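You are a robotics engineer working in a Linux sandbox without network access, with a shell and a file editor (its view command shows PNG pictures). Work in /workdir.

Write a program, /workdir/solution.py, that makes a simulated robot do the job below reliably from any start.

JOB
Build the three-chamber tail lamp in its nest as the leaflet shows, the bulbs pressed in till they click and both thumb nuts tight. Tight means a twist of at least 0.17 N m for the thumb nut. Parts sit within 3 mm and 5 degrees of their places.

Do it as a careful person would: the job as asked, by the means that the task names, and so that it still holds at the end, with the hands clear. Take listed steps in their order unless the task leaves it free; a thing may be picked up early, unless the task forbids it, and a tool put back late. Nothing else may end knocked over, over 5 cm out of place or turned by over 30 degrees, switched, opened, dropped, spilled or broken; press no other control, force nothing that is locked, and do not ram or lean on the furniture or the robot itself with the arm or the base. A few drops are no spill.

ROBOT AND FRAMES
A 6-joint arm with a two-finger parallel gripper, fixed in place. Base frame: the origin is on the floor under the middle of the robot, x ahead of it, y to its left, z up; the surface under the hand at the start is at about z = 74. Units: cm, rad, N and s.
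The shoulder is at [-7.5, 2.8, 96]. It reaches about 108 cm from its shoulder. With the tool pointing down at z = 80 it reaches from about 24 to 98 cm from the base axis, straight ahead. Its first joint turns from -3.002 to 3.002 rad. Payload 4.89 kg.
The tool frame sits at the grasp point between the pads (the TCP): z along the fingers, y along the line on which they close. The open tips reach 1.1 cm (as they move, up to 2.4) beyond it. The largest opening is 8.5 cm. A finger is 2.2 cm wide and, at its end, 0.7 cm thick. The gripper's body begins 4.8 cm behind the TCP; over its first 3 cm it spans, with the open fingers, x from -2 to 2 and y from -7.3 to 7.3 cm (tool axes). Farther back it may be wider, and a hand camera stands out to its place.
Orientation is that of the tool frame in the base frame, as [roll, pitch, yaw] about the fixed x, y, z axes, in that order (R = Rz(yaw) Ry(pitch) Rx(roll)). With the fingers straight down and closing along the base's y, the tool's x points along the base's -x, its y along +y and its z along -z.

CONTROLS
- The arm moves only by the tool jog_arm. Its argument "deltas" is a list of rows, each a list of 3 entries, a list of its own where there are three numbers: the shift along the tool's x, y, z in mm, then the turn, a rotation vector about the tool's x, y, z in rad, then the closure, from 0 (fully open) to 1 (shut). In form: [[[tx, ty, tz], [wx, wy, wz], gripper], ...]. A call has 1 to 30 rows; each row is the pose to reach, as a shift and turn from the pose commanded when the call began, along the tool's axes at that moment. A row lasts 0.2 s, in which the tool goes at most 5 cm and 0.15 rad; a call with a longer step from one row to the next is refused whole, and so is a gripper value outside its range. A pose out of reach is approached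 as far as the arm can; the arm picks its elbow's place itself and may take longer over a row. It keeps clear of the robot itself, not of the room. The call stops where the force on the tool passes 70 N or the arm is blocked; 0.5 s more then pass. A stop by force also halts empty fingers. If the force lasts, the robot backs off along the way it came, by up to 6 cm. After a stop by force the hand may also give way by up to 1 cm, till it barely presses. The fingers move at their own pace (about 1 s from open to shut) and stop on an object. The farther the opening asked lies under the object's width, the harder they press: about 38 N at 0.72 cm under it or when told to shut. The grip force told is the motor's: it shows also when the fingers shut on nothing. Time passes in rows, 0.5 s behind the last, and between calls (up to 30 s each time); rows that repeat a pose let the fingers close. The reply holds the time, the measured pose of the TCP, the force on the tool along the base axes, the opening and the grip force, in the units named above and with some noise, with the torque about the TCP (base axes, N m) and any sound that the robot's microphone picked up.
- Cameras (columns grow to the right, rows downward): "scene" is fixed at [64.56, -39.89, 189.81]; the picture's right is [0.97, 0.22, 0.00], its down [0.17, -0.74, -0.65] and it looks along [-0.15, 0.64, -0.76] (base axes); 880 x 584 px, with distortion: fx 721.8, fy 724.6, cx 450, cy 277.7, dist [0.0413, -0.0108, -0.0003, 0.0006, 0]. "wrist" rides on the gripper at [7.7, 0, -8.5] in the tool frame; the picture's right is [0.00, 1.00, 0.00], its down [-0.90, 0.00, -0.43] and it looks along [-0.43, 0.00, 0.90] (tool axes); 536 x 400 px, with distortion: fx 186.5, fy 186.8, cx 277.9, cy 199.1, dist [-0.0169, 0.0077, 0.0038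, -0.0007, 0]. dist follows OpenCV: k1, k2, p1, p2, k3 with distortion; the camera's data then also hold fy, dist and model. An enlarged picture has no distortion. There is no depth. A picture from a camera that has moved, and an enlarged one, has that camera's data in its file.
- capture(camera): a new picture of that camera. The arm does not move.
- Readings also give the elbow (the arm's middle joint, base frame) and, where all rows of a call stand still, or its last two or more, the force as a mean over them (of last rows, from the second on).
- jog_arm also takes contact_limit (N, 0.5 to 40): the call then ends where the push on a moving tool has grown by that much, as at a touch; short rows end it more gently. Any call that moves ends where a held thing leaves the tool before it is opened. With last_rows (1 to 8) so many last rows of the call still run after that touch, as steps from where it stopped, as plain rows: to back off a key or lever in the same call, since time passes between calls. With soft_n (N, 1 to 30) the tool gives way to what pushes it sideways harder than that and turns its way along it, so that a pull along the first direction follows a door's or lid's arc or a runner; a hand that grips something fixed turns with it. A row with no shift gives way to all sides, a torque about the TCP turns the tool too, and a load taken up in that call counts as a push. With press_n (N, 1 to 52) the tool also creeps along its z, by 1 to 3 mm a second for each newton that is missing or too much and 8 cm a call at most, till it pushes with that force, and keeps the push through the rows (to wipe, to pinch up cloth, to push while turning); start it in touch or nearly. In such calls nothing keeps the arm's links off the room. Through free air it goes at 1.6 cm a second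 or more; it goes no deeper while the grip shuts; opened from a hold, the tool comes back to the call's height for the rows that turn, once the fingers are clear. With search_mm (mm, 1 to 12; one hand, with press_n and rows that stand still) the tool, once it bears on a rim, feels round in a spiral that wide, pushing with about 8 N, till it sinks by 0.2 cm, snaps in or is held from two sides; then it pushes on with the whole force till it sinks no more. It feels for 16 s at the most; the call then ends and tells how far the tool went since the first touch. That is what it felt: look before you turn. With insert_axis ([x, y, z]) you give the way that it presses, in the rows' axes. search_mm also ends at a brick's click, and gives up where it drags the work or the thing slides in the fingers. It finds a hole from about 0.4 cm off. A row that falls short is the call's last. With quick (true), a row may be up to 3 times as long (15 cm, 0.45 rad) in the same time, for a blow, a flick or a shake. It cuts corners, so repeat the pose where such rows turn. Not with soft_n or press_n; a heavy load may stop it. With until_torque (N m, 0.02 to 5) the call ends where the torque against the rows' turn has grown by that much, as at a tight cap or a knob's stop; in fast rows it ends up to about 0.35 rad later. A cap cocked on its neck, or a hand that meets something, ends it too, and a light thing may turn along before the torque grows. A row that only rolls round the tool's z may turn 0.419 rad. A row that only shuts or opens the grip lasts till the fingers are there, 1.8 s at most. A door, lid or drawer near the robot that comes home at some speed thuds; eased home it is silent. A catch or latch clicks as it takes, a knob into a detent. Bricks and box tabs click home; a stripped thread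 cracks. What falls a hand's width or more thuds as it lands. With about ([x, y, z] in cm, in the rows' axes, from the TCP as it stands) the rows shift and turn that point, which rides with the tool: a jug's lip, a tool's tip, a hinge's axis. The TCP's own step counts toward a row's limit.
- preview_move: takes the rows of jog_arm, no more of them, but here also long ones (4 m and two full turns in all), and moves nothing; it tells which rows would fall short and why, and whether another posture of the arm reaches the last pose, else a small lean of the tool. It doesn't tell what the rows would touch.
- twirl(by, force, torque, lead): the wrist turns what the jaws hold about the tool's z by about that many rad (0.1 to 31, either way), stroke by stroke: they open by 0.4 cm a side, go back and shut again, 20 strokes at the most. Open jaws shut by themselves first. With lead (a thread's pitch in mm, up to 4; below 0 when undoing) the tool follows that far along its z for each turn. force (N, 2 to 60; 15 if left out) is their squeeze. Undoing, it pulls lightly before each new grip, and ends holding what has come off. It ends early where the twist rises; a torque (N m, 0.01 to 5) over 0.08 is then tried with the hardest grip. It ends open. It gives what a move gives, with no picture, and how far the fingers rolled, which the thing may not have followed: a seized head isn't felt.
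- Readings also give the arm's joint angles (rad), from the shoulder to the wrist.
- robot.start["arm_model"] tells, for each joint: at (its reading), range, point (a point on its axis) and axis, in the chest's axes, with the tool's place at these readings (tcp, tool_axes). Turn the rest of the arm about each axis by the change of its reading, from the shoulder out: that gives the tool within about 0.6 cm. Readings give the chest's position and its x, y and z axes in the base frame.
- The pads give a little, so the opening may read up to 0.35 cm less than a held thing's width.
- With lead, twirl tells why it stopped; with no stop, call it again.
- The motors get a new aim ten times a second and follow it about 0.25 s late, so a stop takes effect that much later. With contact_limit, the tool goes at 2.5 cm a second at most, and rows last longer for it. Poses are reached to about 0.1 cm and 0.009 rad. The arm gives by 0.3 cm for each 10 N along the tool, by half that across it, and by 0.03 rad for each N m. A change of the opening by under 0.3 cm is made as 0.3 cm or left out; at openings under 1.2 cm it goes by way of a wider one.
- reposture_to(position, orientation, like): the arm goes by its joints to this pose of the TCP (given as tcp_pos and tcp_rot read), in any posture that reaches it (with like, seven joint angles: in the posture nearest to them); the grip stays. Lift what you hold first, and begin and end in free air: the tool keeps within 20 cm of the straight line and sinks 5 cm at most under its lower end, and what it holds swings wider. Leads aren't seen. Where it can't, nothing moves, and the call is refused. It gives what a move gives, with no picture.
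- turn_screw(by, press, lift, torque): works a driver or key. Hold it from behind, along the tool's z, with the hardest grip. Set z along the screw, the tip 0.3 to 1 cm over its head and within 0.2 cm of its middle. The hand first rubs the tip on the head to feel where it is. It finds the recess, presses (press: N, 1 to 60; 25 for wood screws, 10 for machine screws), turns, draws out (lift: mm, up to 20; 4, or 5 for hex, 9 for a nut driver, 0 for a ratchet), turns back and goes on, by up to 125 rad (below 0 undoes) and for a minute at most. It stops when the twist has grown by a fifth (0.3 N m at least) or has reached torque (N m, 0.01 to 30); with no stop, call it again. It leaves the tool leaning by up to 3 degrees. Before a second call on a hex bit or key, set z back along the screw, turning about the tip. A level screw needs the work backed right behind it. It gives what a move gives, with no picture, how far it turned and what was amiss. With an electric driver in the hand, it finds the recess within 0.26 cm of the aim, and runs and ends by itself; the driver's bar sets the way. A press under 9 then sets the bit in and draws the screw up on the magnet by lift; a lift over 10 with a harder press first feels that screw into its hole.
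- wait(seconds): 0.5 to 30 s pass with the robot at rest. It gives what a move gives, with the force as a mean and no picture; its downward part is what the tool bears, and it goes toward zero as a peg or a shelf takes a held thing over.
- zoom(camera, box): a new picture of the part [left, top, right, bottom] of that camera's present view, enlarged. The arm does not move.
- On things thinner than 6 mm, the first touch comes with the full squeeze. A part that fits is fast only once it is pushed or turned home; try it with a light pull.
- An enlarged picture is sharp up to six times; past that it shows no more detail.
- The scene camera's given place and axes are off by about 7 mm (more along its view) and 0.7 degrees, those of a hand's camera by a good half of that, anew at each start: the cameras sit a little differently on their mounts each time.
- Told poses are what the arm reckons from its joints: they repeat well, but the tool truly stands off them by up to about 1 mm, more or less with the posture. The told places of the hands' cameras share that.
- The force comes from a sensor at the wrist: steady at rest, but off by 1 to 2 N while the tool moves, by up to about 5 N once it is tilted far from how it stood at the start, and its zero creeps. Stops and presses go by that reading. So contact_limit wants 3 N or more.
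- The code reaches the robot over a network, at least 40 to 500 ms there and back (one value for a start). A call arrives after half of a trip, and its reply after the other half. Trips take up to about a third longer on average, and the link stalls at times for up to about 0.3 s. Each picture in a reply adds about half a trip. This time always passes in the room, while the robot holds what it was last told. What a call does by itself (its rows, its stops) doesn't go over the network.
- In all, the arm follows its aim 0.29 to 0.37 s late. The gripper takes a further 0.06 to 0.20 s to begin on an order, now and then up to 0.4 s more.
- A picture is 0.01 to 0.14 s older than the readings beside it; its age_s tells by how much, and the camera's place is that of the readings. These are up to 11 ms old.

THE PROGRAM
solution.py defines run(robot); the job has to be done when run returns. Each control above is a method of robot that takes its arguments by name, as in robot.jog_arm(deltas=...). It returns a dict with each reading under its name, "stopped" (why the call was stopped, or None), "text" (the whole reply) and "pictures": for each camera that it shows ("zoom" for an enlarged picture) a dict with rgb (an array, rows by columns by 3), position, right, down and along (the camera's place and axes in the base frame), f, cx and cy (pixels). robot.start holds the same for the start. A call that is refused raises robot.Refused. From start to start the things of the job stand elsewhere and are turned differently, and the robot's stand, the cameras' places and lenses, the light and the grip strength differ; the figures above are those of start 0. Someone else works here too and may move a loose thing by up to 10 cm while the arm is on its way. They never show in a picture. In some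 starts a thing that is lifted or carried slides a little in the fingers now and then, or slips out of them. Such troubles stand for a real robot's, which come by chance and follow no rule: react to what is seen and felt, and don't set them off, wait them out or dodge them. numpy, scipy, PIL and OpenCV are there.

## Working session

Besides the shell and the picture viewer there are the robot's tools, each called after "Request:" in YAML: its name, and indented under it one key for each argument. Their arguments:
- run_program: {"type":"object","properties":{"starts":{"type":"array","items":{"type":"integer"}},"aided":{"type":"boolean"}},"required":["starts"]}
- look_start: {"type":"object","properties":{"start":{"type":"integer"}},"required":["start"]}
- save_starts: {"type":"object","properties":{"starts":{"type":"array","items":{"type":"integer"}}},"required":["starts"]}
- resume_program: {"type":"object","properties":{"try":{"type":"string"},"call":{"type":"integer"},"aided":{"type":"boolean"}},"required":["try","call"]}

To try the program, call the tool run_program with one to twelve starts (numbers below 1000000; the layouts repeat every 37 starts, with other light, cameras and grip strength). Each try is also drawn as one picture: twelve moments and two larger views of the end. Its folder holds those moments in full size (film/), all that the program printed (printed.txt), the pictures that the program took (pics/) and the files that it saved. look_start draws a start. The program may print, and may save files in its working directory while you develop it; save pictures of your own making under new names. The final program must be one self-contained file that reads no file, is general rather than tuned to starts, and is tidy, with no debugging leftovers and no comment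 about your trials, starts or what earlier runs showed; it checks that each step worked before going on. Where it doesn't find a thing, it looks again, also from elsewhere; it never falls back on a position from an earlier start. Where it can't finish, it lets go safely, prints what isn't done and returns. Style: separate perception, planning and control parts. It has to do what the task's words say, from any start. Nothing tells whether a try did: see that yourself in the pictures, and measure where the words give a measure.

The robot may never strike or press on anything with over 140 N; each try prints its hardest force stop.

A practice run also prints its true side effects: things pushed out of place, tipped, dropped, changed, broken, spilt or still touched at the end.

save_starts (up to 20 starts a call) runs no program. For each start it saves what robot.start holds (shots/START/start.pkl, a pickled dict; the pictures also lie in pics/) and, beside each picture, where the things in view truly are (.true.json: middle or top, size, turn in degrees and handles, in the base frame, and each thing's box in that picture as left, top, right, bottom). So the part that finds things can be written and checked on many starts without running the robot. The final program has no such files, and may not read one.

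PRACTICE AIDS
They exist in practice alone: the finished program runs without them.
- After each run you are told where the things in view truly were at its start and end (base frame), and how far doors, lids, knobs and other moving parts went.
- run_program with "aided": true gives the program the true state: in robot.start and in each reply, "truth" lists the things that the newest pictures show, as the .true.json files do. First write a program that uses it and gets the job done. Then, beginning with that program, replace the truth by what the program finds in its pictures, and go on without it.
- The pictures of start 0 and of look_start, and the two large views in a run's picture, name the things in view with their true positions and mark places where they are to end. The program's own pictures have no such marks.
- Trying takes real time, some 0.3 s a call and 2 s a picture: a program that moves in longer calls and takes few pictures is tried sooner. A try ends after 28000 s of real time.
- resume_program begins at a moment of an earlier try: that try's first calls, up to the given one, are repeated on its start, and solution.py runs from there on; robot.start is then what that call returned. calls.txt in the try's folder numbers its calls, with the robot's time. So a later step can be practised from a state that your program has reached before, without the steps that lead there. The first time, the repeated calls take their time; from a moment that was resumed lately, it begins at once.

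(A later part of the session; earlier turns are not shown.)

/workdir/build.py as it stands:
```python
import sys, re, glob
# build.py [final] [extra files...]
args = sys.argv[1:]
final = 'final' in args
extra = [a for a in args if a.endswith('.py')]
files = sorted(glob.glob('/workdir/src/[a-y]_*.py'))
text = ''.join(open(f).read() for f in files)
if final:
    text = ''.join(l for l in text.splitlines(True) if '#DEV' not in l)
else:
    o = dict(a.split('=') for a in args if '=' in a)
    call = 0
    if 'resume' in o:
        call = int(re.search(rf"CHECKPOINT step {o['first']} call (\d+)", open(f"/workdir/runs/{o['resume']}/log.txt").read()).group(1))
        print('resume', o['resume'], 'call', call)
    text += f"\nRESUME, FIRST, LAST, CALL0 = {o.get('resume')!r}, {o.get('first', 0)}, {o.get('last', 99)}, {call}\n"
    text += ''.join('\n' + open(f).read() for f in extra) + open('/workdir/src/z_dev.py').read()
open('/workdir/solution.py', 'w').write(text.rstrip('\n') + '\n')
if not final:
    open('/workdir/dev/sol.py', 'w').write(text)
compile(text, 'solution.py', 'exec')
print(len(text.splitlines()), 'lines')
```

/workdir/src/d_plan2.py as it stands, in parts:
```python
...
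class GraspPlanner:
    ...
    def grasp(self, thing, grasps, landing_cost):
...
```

View /workdir/runs/035_start26/film.png

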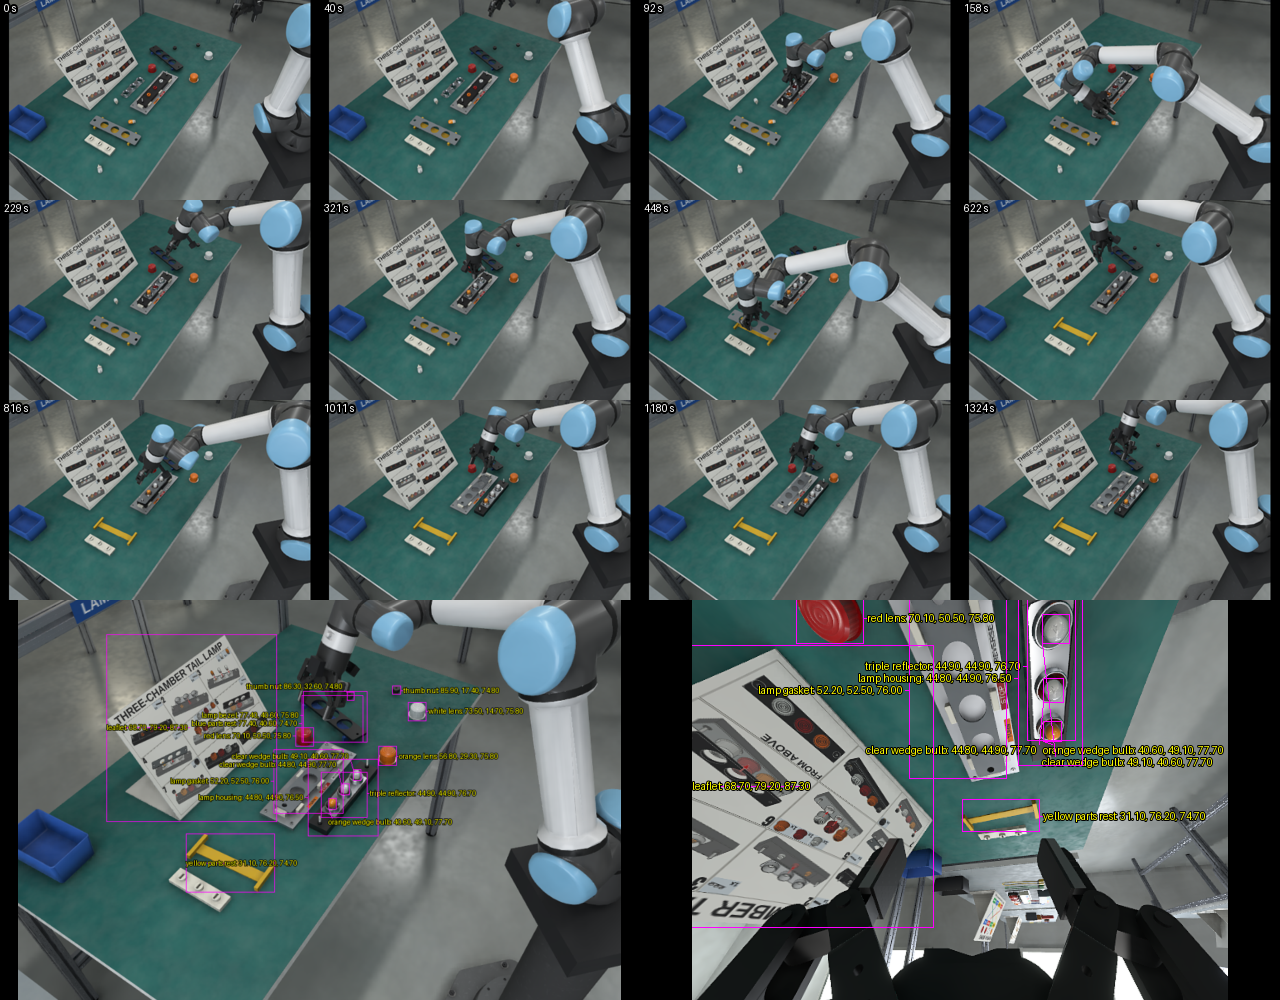

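View /workdir/runs/035_start28/film.png

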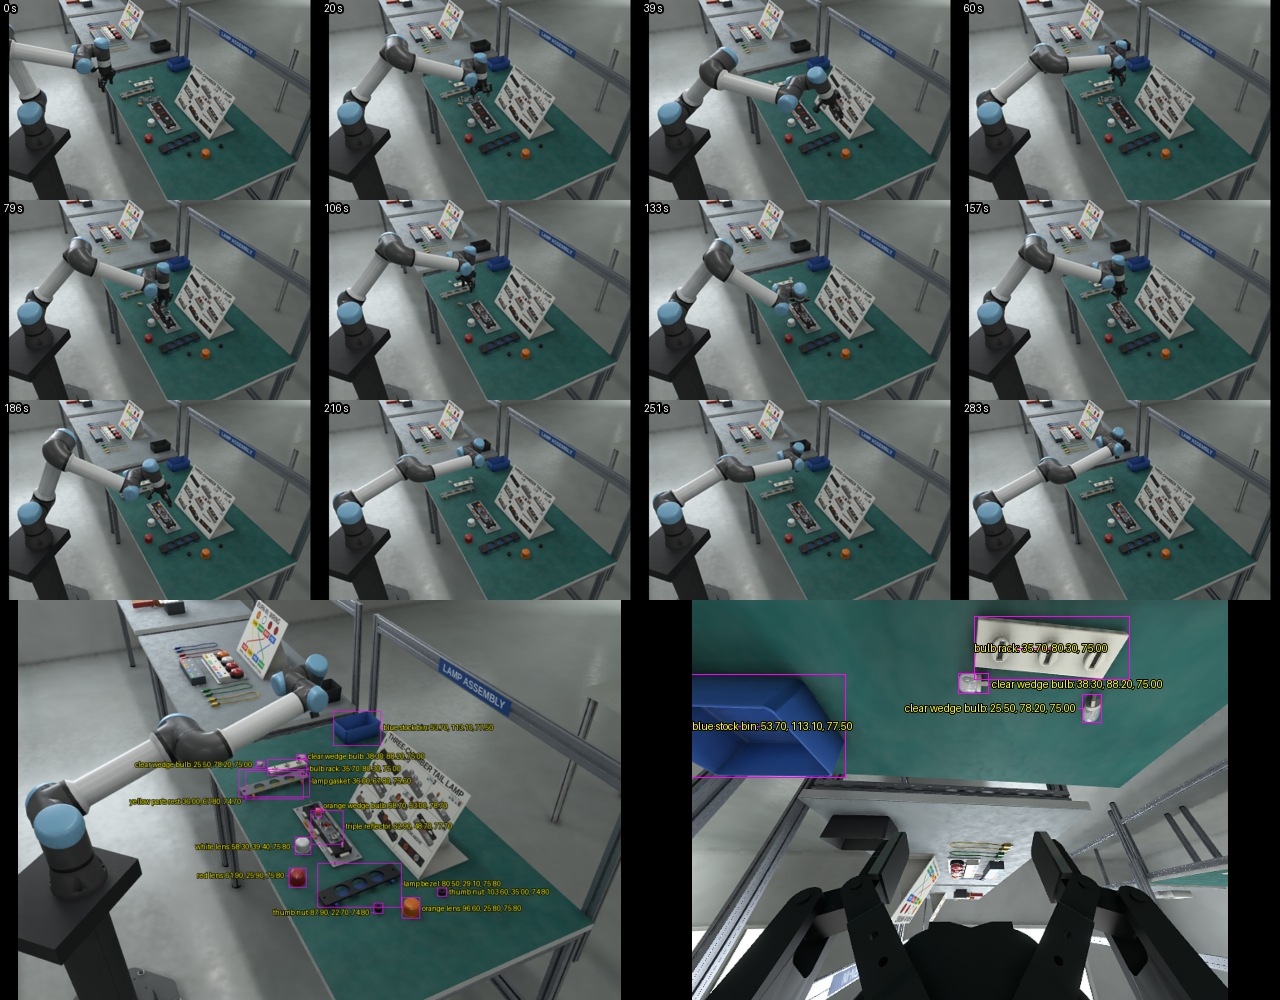

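```bash
cd /workdir && cp solution.py dev/final_035.py && ls runs/035_start26/pics | head -40; ls runs/035_start26/film
```

```text
000_scene.json
000_scene.png
000_wrist.json
000_wrist.png
002_wrist.json
002_wrist.png
003_zoom.json
003_zoom.png
006_zoom.json
006_zoom.png
008_zoom.json
008_zoom.png
011_zoom.json
011_zoom.png
013_zoom.json
013_zoom.png
016_zoom.json
016_zoom.png
019_zoom.json
019_zoom.png
020_zoom.json
020_zoom.png
022_zoom.json
022_zoom.png
023_zoom.json
023_zoom.png
026_zoom.json
026_zoom.png
027_zoom.json
027_zoom.png
029_zoom.json
029_zoom.png
030_zoom.json
030_zoom.png
033_zoom.json
033_zoom.png
034_zoom.json
034_zoom.png
036_zoom.json
036_zoom.png
00_0s.png
01_40s.png
02_92s.png
03_158s.png
04_229s.png
05_321s.png
06_448s.png
07_622s.png
08_816s.png
09_1011s.png
10_1180s.png
11_1324s.png
```

```bash
cd /workdir && awk '$2>425 && $2<1010' runs/035_start26/calls.txt | awk '{printf "%s:%s:%s ", $1, int($2), substr($4,1,4)} END{print ""}' | fold -w 220; ls runs/035_start26/pics/*.png | sed 's/.*\///; s/_zoom.png//' | tr '\n' ' ' | fold -w 220; echo; cat runs/035_start26/pics/036_zoom.json | head -c 900
```

```text
222:426:jog_ 223:426:zoom 224:428:jog_ 225:428:zoom 226:433:jog_ 227:433:zoom 228:433:zoom 229:436:jog_ 230:438:jog_ 231:438:zoom 232:439:jog_ 233:444:jog_ 234:446:jog_ 235:448:jog_ 236:448:zoom 237:453:jog_ 238:453:zoom
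 239:454:jog_ 240:455:jog_ 241:460:jog_ 242:462:jog_ 243:463:jog_ 244:465:jog_ 245:470:jog_ 246:474:jog_ 247:474:zoom 248:476:jog_ 249:476:zoom 250:479:jog_ 251:479:zoom 252:484:jog_ 253:484:zoom 254:487:jog_ 255:487:zoo
m 256:491:jog_ 257:491:zoom 258:498:jog_ 259:498:zoom 260:502:jog_ 261:502:zoom 262:506:jog_ 263:506:zoom 264:512:jog_ 265:512:zoom 266:516:jog_ 267:516:zoom 268:519:jog_ 269:520:zoom 270:525:jog_ 271:525:zoom 272:526:zo
om 273:528:jog_ 274:528:zoom 275:528:zoom 276:531:jog_ 277:532:zoom 278:532:zoom 279:534:jog_ 280:534:zoom 281:534:zoom 282:538:jog_ 283:538:zoom 284:538:zoom 285:540:jog_ 286:541:zoom 287:541:zoom 288:546:jog_ 289:547:z
oom 290:549:jog_ 291:549:zoom 292:551:jog_ 293:551:zoom 294:556:jog_ 295:556:zoom 296:560:jog_ 297:560:zoom 298:563:jog_ 299:563:zoom 300:570:jog_ 301:570:zoom 302:575:jog_ 303:576:jog_ 304:576:zoom 305:577:jog_ 306:582:
jog_ 307:584:jog_ 308:585:jog_ 309:587:jog_ 310:590:jog_ 311:594:jog_ 312:594:zoom 313:596:jog_ 314:596:zoom 315:599:jog_ 316:599:zoom 317:603:jog_ 318:604:zoom 319:607:jog_ 320:607:zoom 321:611:jog_ 322:611:zoom 323:618
:jog_ 324:618:zoom 325:622:jog_ 326:622:zoom 327:625:jog_ 328:625:zoom 329:632:jog_ 330:633:zoom 331:636:jog_ 332:636:zoom 333:640:jog_ 334:640:zoom 335:646:jog_ 336:646:zoom 337:646:zoom 338:648:jog_ 339:648:zoom 340:64
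8:zoom 341:652:jog_ 342:652:zoom 343:652:zoom 344:654:jog_ 345:654:zoom 346:655:zoom 347:659:jog_ 348:659:zoom 349:659:zoom 350:661:jog_ 351:661:zoom 352:661:zoom 353:667:jog_ 354:667:zoom 355:669:jog_ 356:670:zoom 357:6
72:jog_ 358:672:zoom 359:677:jog_ 360:677:zoom 361:680:jog_ 362:681:zoom 363:684:jog_ 364:684:zoom 365:692:jog_ 366:692:zoom 367:695:jog_ 368:695:zoom 369:699:jog_ 370:699:zoom 371:704:jog_ 372:704:zoom 373:704:zoom 374:
709:jog_ 375:709:zoom 376:709:zoom 377:711:jog_ 378:711:zoom 379:711:zoom 380:715:jog_ 381:715:zoom 382:715:zoom 383:719:jog_ 384:719:zoom 385:720:zoom 386:723:jog_ 387:723:zoom 388:723:zoom 389:725:jog_ 390:726:zoom 391
:726:zoom 392:730:jog_ 393:730:zoom 394:731:zoom 395:734:jog_ 396:734:zoom 397:735:zoom 398:738:jog_ 399:738:zoom 400:738:zoom 401:744:jog_ 402:744:zoom 403:746:jog_ 404:746:zoom 405:749:jog_ 406:749:zoom 407:753:jog_ 40
8:754:zoom 409:757:jog_ 410:757:zoom 411:761:jog_ 412:761:zoom 413:768:jog_ 414:769:zoom 415:772:jog_ 416:772:zoom 417:776:jog_ 418:776:zoom 419:782:jog_ 420:782:zoom 421:786:jog_ 422:786:zoom 423:789:jog_ 424:789:zoom 4
25:794:jog_ 426:795:zoom 427:795:zoom 428:797:jog_ 429:797:zoom 430:797:zoom 431:801:jog_ 432:801:zoom 433:801:zoom 434:803:jog_ 435:803:zoom 436:803:zoom 437:807:jog_ 438:807:zoom 439:808:zoom 440:810:jog_ 441:810:zoom 
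442:810:zoom 443:816:jog_ 444:816:zoom 445:818:jog_ 446:818:zoom 447:820:jog_ 448:821:zoom 449:825:jog_ 450:825:zoom 451:829:jog_ 452:829:zoom 453:833:jog_ 454:833:zoom 455:839:jog_ 456:839:zoom 457:842:jog_ 458:842:zoom
 459:843:zoom 460:846:jog_ 461:846:zoom 462:850:jog_ 463:850:zoom 464:853:jog_ 465:854:zoom 466:858:jog_ 467:858:zoom 468:864:jog_ 469:866:jog_ 470:866:zoom 471:867:jog_ 472:872:jog_ 473:873:jog_ 474:875:jog_ 475:875:zoo
m 476:877:jog_ 477:877:zoom 478:879:jog_ 479:880:jog_ 480:881:jog_ 481:885:jog_ 482:898:jog_ 483:904:jog_ 484:907:jog_ 485:908:jog_ 486:910:jog_ 487:912:jog_ 488:916:jog_ 489:916:zoom 490:918:jog_ 491:918:zoom 492:920:jo
g_ 493:921:zoom 494:925:jog_ 495:925:zoom 496:929:jog_ 497:929:zoom 498:932:jog_ 499:932:zoom 500:939:jog_ 501:939:zoom 502:943:jog_ 503:943:zoom 504:946:jog_ 505:946:zoom 506:951:jog_ 507:951:zoom 508:956:jog_ 509:957:j
og_ 510:957:zoom 511:958:jog_ 512:963:jog_ 513:965:jog_ 514:967:jog_ 515:967:zoom 516:970:jog_ 517:970:zoom 518:972:jog_ 519:973:jog_ 520:974:jog_ 521:979:jog_ 522:981:jog_ 523:982:jog_ 524:984:jog_ 525:989:jog_ 526:993:
jog_ 527:993:zoom 528:995:jog_ 529:995:zoom 530:998:jog_ 531:998:zoom 532:1003:jog_ 533:1003:zoom 534:1007:jog_ 535:1007:zoom 
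000_scene.png 000_wrist.png 002_wrist.png 003 006 008 011 013 016 019 020 022 023 026 027 029 030 033 034 036 037 040 042 044 047 048 052 058 061 072 074 076 079 080 082 086 092 095 104 105 108 111 118 120 148 150 153 15
5 156 158 162 167 170 179 180 182 185 191 193 217 219 221 223 224 226 230 235 237 258 260 262 264 265 268 274 276 286 288 290 292 294 296 298 301 303 305 307 309 311 312 314 315 318 319 321 322 324 325 327 328 330 332 33
4 336 339 341 343 346 355 357 359 361 363 365 367 370 372 374 376 378 380 381 383 384 386 387 389 391 393 394 396 397 399 401 403 405 407 409 412 414 416 418 419 421 422 424 425 427 428 430 431 433 434 436 437 440 441 44
3 444 446 447 449 451 453 455 457 459 461 464 466 468 470 472 474 475 477 478 480 481 483 484 486 487 489 490 493 495 497 499 501 503 505 507 508 510 512 514 516 520 525 527 540 542 544 546 548 550 552 554 556 558 561 56
7 569 579 581 583 585 587 590 592 595 600 602 611 613 616 618 620 622 624 627 632 634 653 655 657 659 661 663 665 667 669 671 673 676 678 680 682 684 686 688 690 693 698 701 722 724 726 728 730 732 734 736 738 740 743 74
5 
{"position": [73.62, 19.91, 107.11], "right": [-0.704, 0.7102, 0.0008], "down": [0.6776, 0.6714, 0.3001], "along": [0.2127, 0.2119, -0.9539], "f": 317.9, "cx": 476.0, "cy": 346.4, "age_s": 0.035}
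```

```bash
cd /workdir; cat dev/mont.py; cat dev/hdr.py
```

```text
import sys,cv2,numpy as np,os
# mont.py out cols height files... : flows pictures into rows of width cols*height*4/3
out,cols,h=sys.argv[1],int(sys.argv[2]),int(sys.argv[3])
W=int(cols*h*1.36); rows=[[]]
for f in sys.argv[4:]:
    im=cv2.imread(f); im=cv2.resize(im,(min(W,int(im.shape[1]*h/im.shape[0])),h),interpolation=cv2.INTER_AREA)
    cv2.putText(im,os.path.basename(f)[:-4],(2,12),0,.45,(0,255,255))
    if sum(i.shape[1] for i in rows[-1])+im.shape[1]>W: rows.append([])
    rows[-1].append(im)
rows=[np.hstack(r) for r in rows]
cv2.imwrite(out,np.vstack([cv2.copyMakeBorder(r,0,0,0,W-r.shape[1],0) for r in rows]))
import importlib.util, os, pickle, glob
spec=importlib.util.spec_from_file_location("sol","/workdir/dev/sol.py"); sol=importlib.util.module_from_spec(spec); sys.modules["sol"]=sol; spec.loader.exec_module(sol)
globals().update({k:v for k,v in sol.__dict__.items() if not k.startswith("__")})
def load_work(run,k):
    d,c,kin,opening=undump(f"/workdir/runs/{run}/ck{k}.pkl")
    work=Workplace.__new__(Workplace); work.upset=set(); work.__dict__.update(d); work.clutter=[Solid(s) for s in d["clutter"]]
    work.kinematics=Kinematics.__new__(Kinematics); work.kinematics.__dict__.update(kin); work.router=Router(work.kinematics)
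    return work
```

```bash
cd /workdir
cd runs/035_start26/pics && python3 /workdir/dev/mont.py /workdir/dev/v.png 4 300 230_zoom.png 235_zoom.png 237_zoom.png 258_zoom.png 260_zoom.png 262_zoom.png 264_zoom.png 265_zoom.png 268_zoom.png 274_zoom.png 276_zoom.png 286_zoom.png 288_zoom.png 290_zoom.png 292_zoom.png 294_zoom.png
```

```text
(no output)
```

View /workdir/dev/v.png

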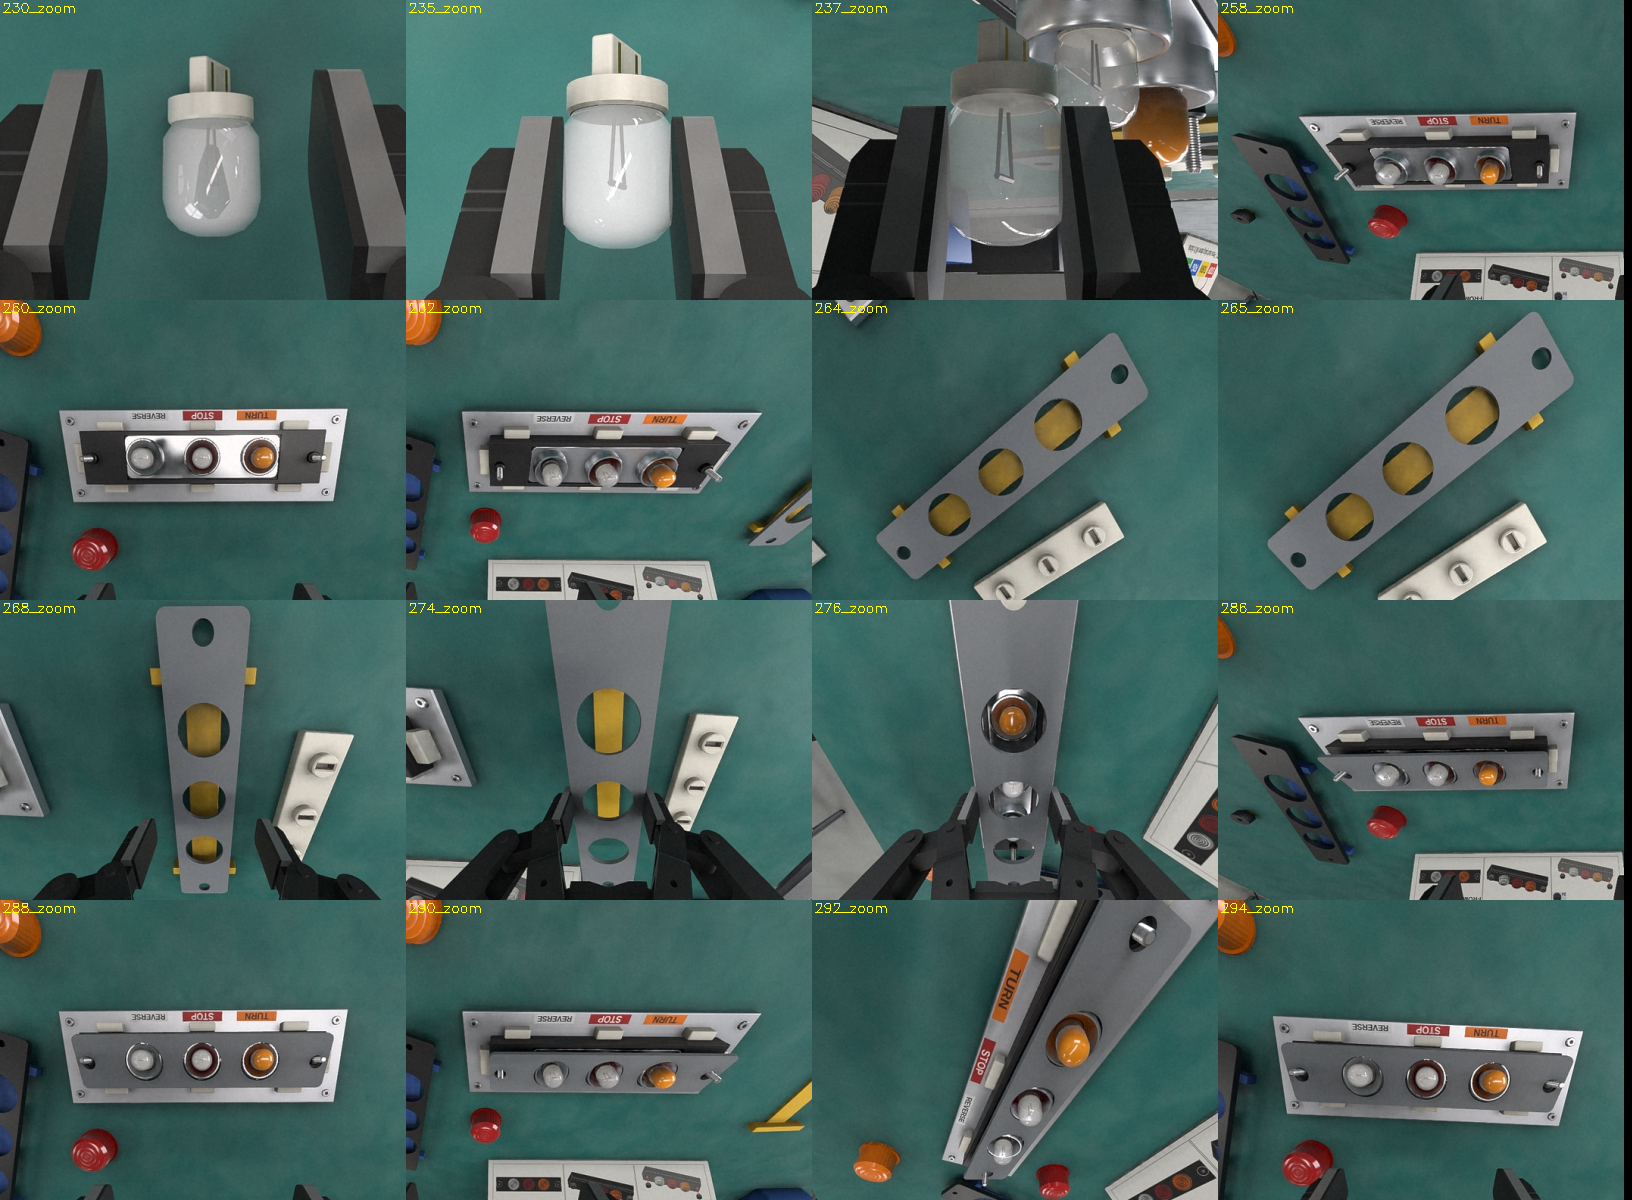

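```bash
cd /workdir/runs/035_start26/pics && python3 /workdir/dev/mont.py /workdir/dev/v.png 4 300 $(for n in 346 355 359 361 412 457 461 510 514 516 520 525 527 540 542 561 567 569 579 581; do echo ${n}_zoom.png; done)
```

```text
(no output)
```

View /workdir/dev/v.png

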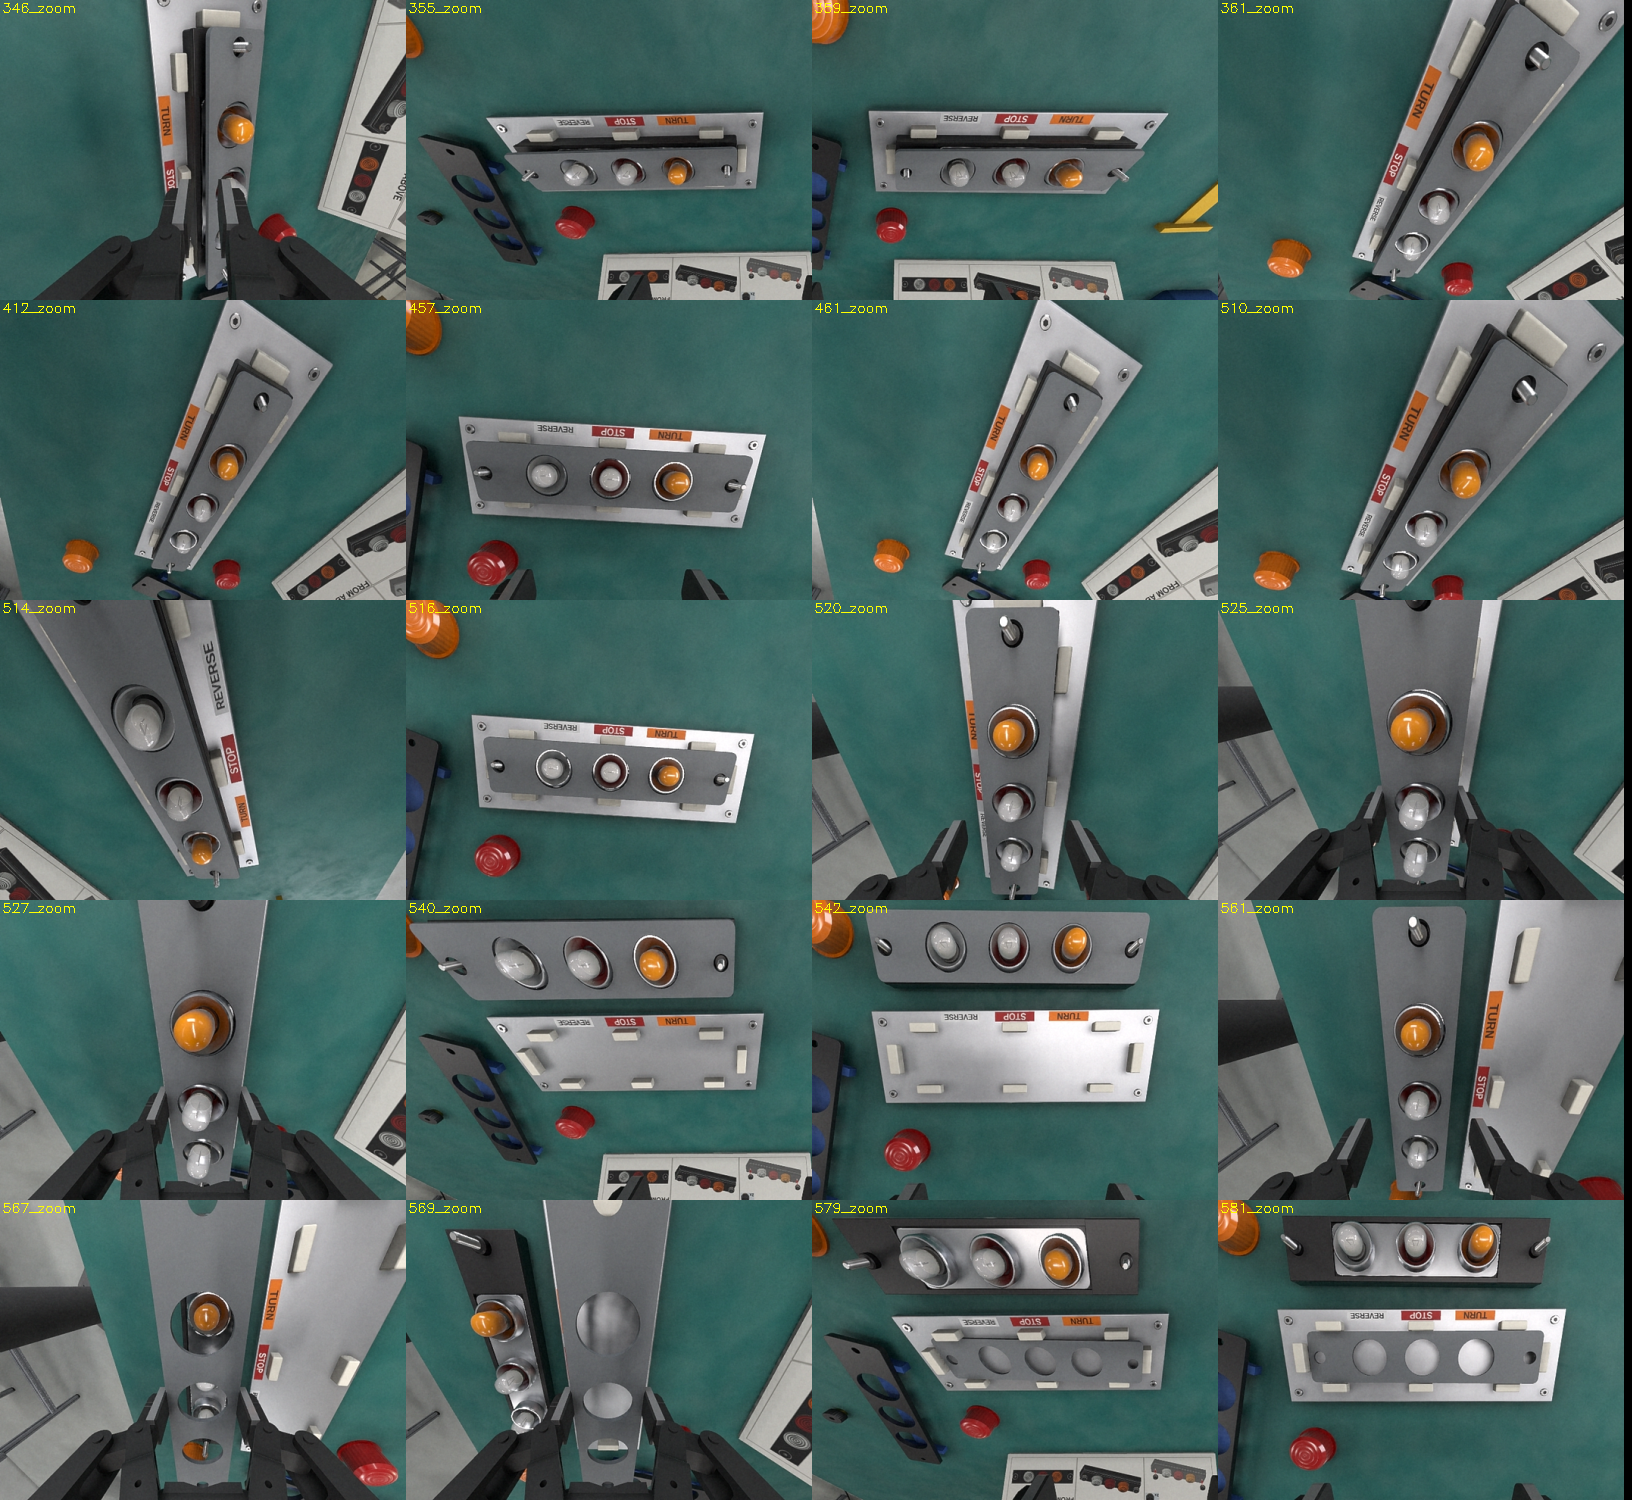

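```bash
cd /workdir && python3 build.py last=4 && cat dev/t17.py | head -60; cat dev/x_way.py; cat dev/x_drop.py dev/x_cfg.py
```

```text
2557 lines
import sys,time; sys.path.insert(0,'/workdir/dev')
exec(open('/workdir/dev/hdr.py').read())
from multiprocessing import Pool
sol.dbg=lambda *a:None
def one(run):
    work=load_work(run,0); rng=np.random.default_rng(3); out=[]
    room=Clearance(work.solids(),-np.inf)
    real=[t for t in work.things if t.kind in("bulb","nut","lens")]
    far=max(flat_distance(t.position,work.kinematics.points[0]) for t in real)
    n=0
    while n<40:
        src=real[rng.integers(len(real))]; kind=src.kind
        p=src.position+rng.uniform(3,10)*level(rng.uniform(0,6.28))
        th=Thing(kind,make_pose(p,rot_z(rng.uniform(0,6.28))@src.pose[:3,:3]))
        room=Clearance(work.solids(src),-np.inf)
        gap=room.of_points(carry(th.pose,outer_points(kind)))
        if gap<0.8: continue
        n+=1
        pl=GraspPlanner(work.kinematics,work.solids(src),work.table_z)
        g=pl.any_grasp(th)
        if g is None:
            d=pl.dragging(th)[0] is not None
            out.append(f"{kind} r{flat_distance(p,work.kinematics.points[0]):.0f} gap{gap:.1f} {'drag' if d else 'NONE'} {carry(inverse(work.nest.pose),p)[:2].round(0)}")
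    return run,round(far),out
runs=[f"030_start{i}" for i in (5,7,12,13,14,15,16,17,18,19)]+[f"028_start{i}" for i in (0,8,9,10,11)]
for r in Pool(2).map(one,runs): print(*r)
_hover = Handler.hover
_dropped = set()


def _hover_drop(self, targets):
    work, arm = self.work, self.arm
    thing = work.held
    key = _index[0]
    if len(targets) == 1 or key in _dropped:
        return _hover(self, targets)
    _dropped.add(key)
    dice = np.random.default_rng(int(abs(arm.pose[0, 3]) * 100) + key)
    target = self.planner().landing(thing.kind, work.hold, self.width, targets)[0]
    way = work.route(self.tool_for(target, HOVER_HEIGHTS[thing.kind] + 0.5))
    if not way:
        return _hover(self, targets)
    share = dice.uniform(0.1, 1.0)
    arm.follow(way[:max(1, int(share * len(way)))])
    dbg("DROP", thing.name, round(share, 2), carry(inverse(work.nest.pose), (arm.pose @ work.hold)[:3, 3]).round(0))
    arm.grip(min(arm.opening + 2.0, 8.5))
    raise Setback("dropped on purpose")


Handler.hover = _hover_drop
_hover = Handler.hover
_dropped = set()


def _hover_drop(self, targets):
    work, arm = self.work, self.arm
    thing = work.held
    key = _index[0]
    if len(targets) == 1 or key in _dropped or key not in DROPS:
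        return _hover(self, targets)
    _dropped.add(key)
    dice = np.random.default_rng(int(abs(arm.pose[0, 3]) * 100) + key + SEED)
    target = self.planner().landing(thing.kind, work.hold, self.width, targets)[0]
    for _ in range(30):
        how = DROPS[key]
        goal = self.tool_for(target, HOVER_HEIGHTS[thing.kind] + 1.5)
        if how == "nest":
            offset = work.nest.pose[:3, :3] @ (dice.uniform(-5, 5), dice.uniform(-4, 4), 0)
            twist = dice.normal(size=3) * (0.05, 0.05, 0.4)
        else:
            offset = work.nest.pose[:3, :3] @ (dice.uniform(-20, 20), dice.uniform(-14, -9), -1.5)
            twist = dice.normal(size=3) * ((0.15, 0.15, 0.5) if thing.kind in PLATES else (0.6, 0.6, 0.5))
        part = goal @ work.hold
        goal = make_pose(part[:3, 3] + offset, turn(twist) @ part[:3, :3]) @ inverse(work.hold)
        try:
            work.travel(goal, goal)
            break
        except Setback as s:
            if "no clear way" not in str(s):
                raise
    dbg("DROP", thing.name, how)
    arm.grip(min(arm.opening + 2.5, 8.5))
    raise Setback("dropped on purpose")


Handler.hover = _hover_drop
SEED = 0
DROPS = {0: "nest", 1: "nest", 2: "nest", 3: "mat", 4: "nest", 5: "nest", 6: "mat", 7: "nest", 8: "nest", 9: "nest", 10: "mat"}
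```

Request:
run_program:
  starts: [28,26]
  aided: true

```text
start 28: the program ran to its end; ended at 285 s after 156 calls; force stops 0; side effects: none; picture: runs/036_start28/film.png
truly, at the start (base frame, cm): triple reflector middle [47.8, 63.7, 74.8], turned -158.0 degrees; lamp gasket middle [36.0, 67.8, 75.6], turned 47.0 degrees; lamp bezel middle [80.5, 29.1, 75.8], turned 48.0 degrees; orange lens middle [96.6, 25.8, 75.8], turned 135.0 degrees; red lens middle [61.9, 25.9, 75.8], turned -60.0 degrees; white lens middle [58.3, 39.4, 75.8], turned 88.0 degrees; orange wedge bulb middle [43.8, 55.4, 75.0], turned 109.0 degrees; clear wedge bulb middle [38.3, 88.2, 75.0], turned -32.0 degrees; clear wedge bulb middle [25.5, 78.2, 75.0], turned 79.0 degrees; thumb nut middle [103.6, 35.0, 74.8], turned -67.0 degrees; thumb nut middle [87.9, 22.7, 74.8], turned -84.0 degrees; lamp housing middle [62.9, 48.8, 77.5], turned -45.0 degrees; yellow parts rest middle [36.0, 67.8, 74.7], turned -43.0 degrees
truly, at the end (base frame, cm): triple reflector middle [63.0, 48.7, 77.7], turned 135.0 degrees; lamp gasket middle [36.0, 67.8, 75.6], turned 47.0 degrees; lamp bezel middle [80.5, 29.1, 75.8], turned 48.0 degrees; orange lens middle [96.6, 25.8, 75.8], turned 135.0 degrees; red lens middle [61.9, 25.9, 75.8], turned -60.0 degrees; white lens middle [58.3, 39.4, 75.8], turned 88.0 degrees; orange wedge bulb middle [58.7, 53.0, 78.7], turned -45.0 degrees; clear wedge bulb middle [38.3, 88.2, 75.0], turned -32.0 degrees; clear wedge bulb middle [25.5, 78.2, 75.0], turned 79.0 degrees; thumb nut middle [103.6, 35.0, 74.8], turned -67.0 degrees; thumb nut middle [87.9, 22.7, 74.8], turned -84.0 degrees; bulb rack middle [35.7, 80.3,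 75.0], turned -45.0 degrees; yellow parts rest middle [36.0, 67.8, 74.7], turned -43.0 degrees; blue stock bin middle [53.7, 113.1, 77.5], turned -42.0 degrees
clear bulb at +0 cm: there is no room for the fingers at it
clear bulb at +0 cm: there is no room for the fingers at it
clear bulb at +0 cm: there is no room for the fingers at it
clear bulb at +0 cm: there is no room for the fingers at it
clear bulb at +0 cm: there is no room for the fingers at it
clear bulb at +0 cm: there is no room for the fingers at it
clear bulb at +0 cm: there is no room for the fingers at it
clear bulb at +0 cm: there is no room for the fingers at it
Stopped at clear bulb at +0 cm: every try has failed. Not done: clear bulb at +0 cm, clear bulb at +6 cm, gasket at +0 cm.

start 26: the program ran to its end; ended at 545 s after 282 calls; force stops 0; side effects: none; picture: runs/036_start26/film.png
truly, at the start (base frame, cm): triple reflector middle [58.3, 63.6, 74.8], turned -47.0 degrees; lamp gasket middle [31.1, 76.2, 75.6], turned 49.0 degrees; lamp bezel middle [77.4, 40.6, 75.8], turned 26.0 degrees; orange lens middle [56.8, 29.3, 75.8], turned -170.0 degrees; red lens middle [70.1, 50.5, 75.8], turned -160.0 degrees; white lens middle [73.5, 14.7, 75.8], turned 39.0 degrees; orange wedge bulb middle [34.5, 67.7, 75.0], turned 0.0 degrees; clear wedge bulb middle [49.7, 73.7, 75.0], turned -69.0 degrees; clear wedge bulb middle [12.7, 84.6, 75.0], turned 104.0 degrees; thumb nut middle [85.9, 17.4, 74.8], turned 86.0 degrees; thumb nut middle [86.3, 32.6, 74.8], turned -109.0 degrees
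truly, at the end (base frame, cm): triple reflector middle [52.2, 52.4, 77.7], turned -45.0 degrees; lamp gasket middle [52.2, 52.4, 77.4], turned -45.0 degrees; lamp bezel middle [77.4, 40.6, 75.8], turned 26.0 degrees; orange lens middle [56.8, 29.3, 75.8], turned -170.0 degrees; red lens middle [70.1, 50.5, 75.8], turned -160.0 degrees; white lens middle [73.5, 14.7, 75.8], turned 39.0 degrees; orange wedge bulb middle [48.0, 56.6, 78.7], turned -44.0 degrees; clear wedge bulb middle [52.3, 52.3, 78.7], turned -45.0 degrees; clear wedge bulb middle [56.5, 48.1, 78.7], turned -45.0 degrees; thumb nut middle [85.9, 17.4, 74.8], turned 86.0 degrees; thumb nut middle [86.3, 32.6, 74.8], turned -109.0 degrees; lamp housing middle [52.3, 52.3, 77.5], turned -45.0 degrees; blue parts rest middle [77.4, 40.6, 74.7], turned -64.0 degrees; leaflet middle [68.7, 79.2, 87.3], turned -45.0 degrees
The lamp is built: 3 clicks were heard, and both nuts hold 0.25 N m.
```

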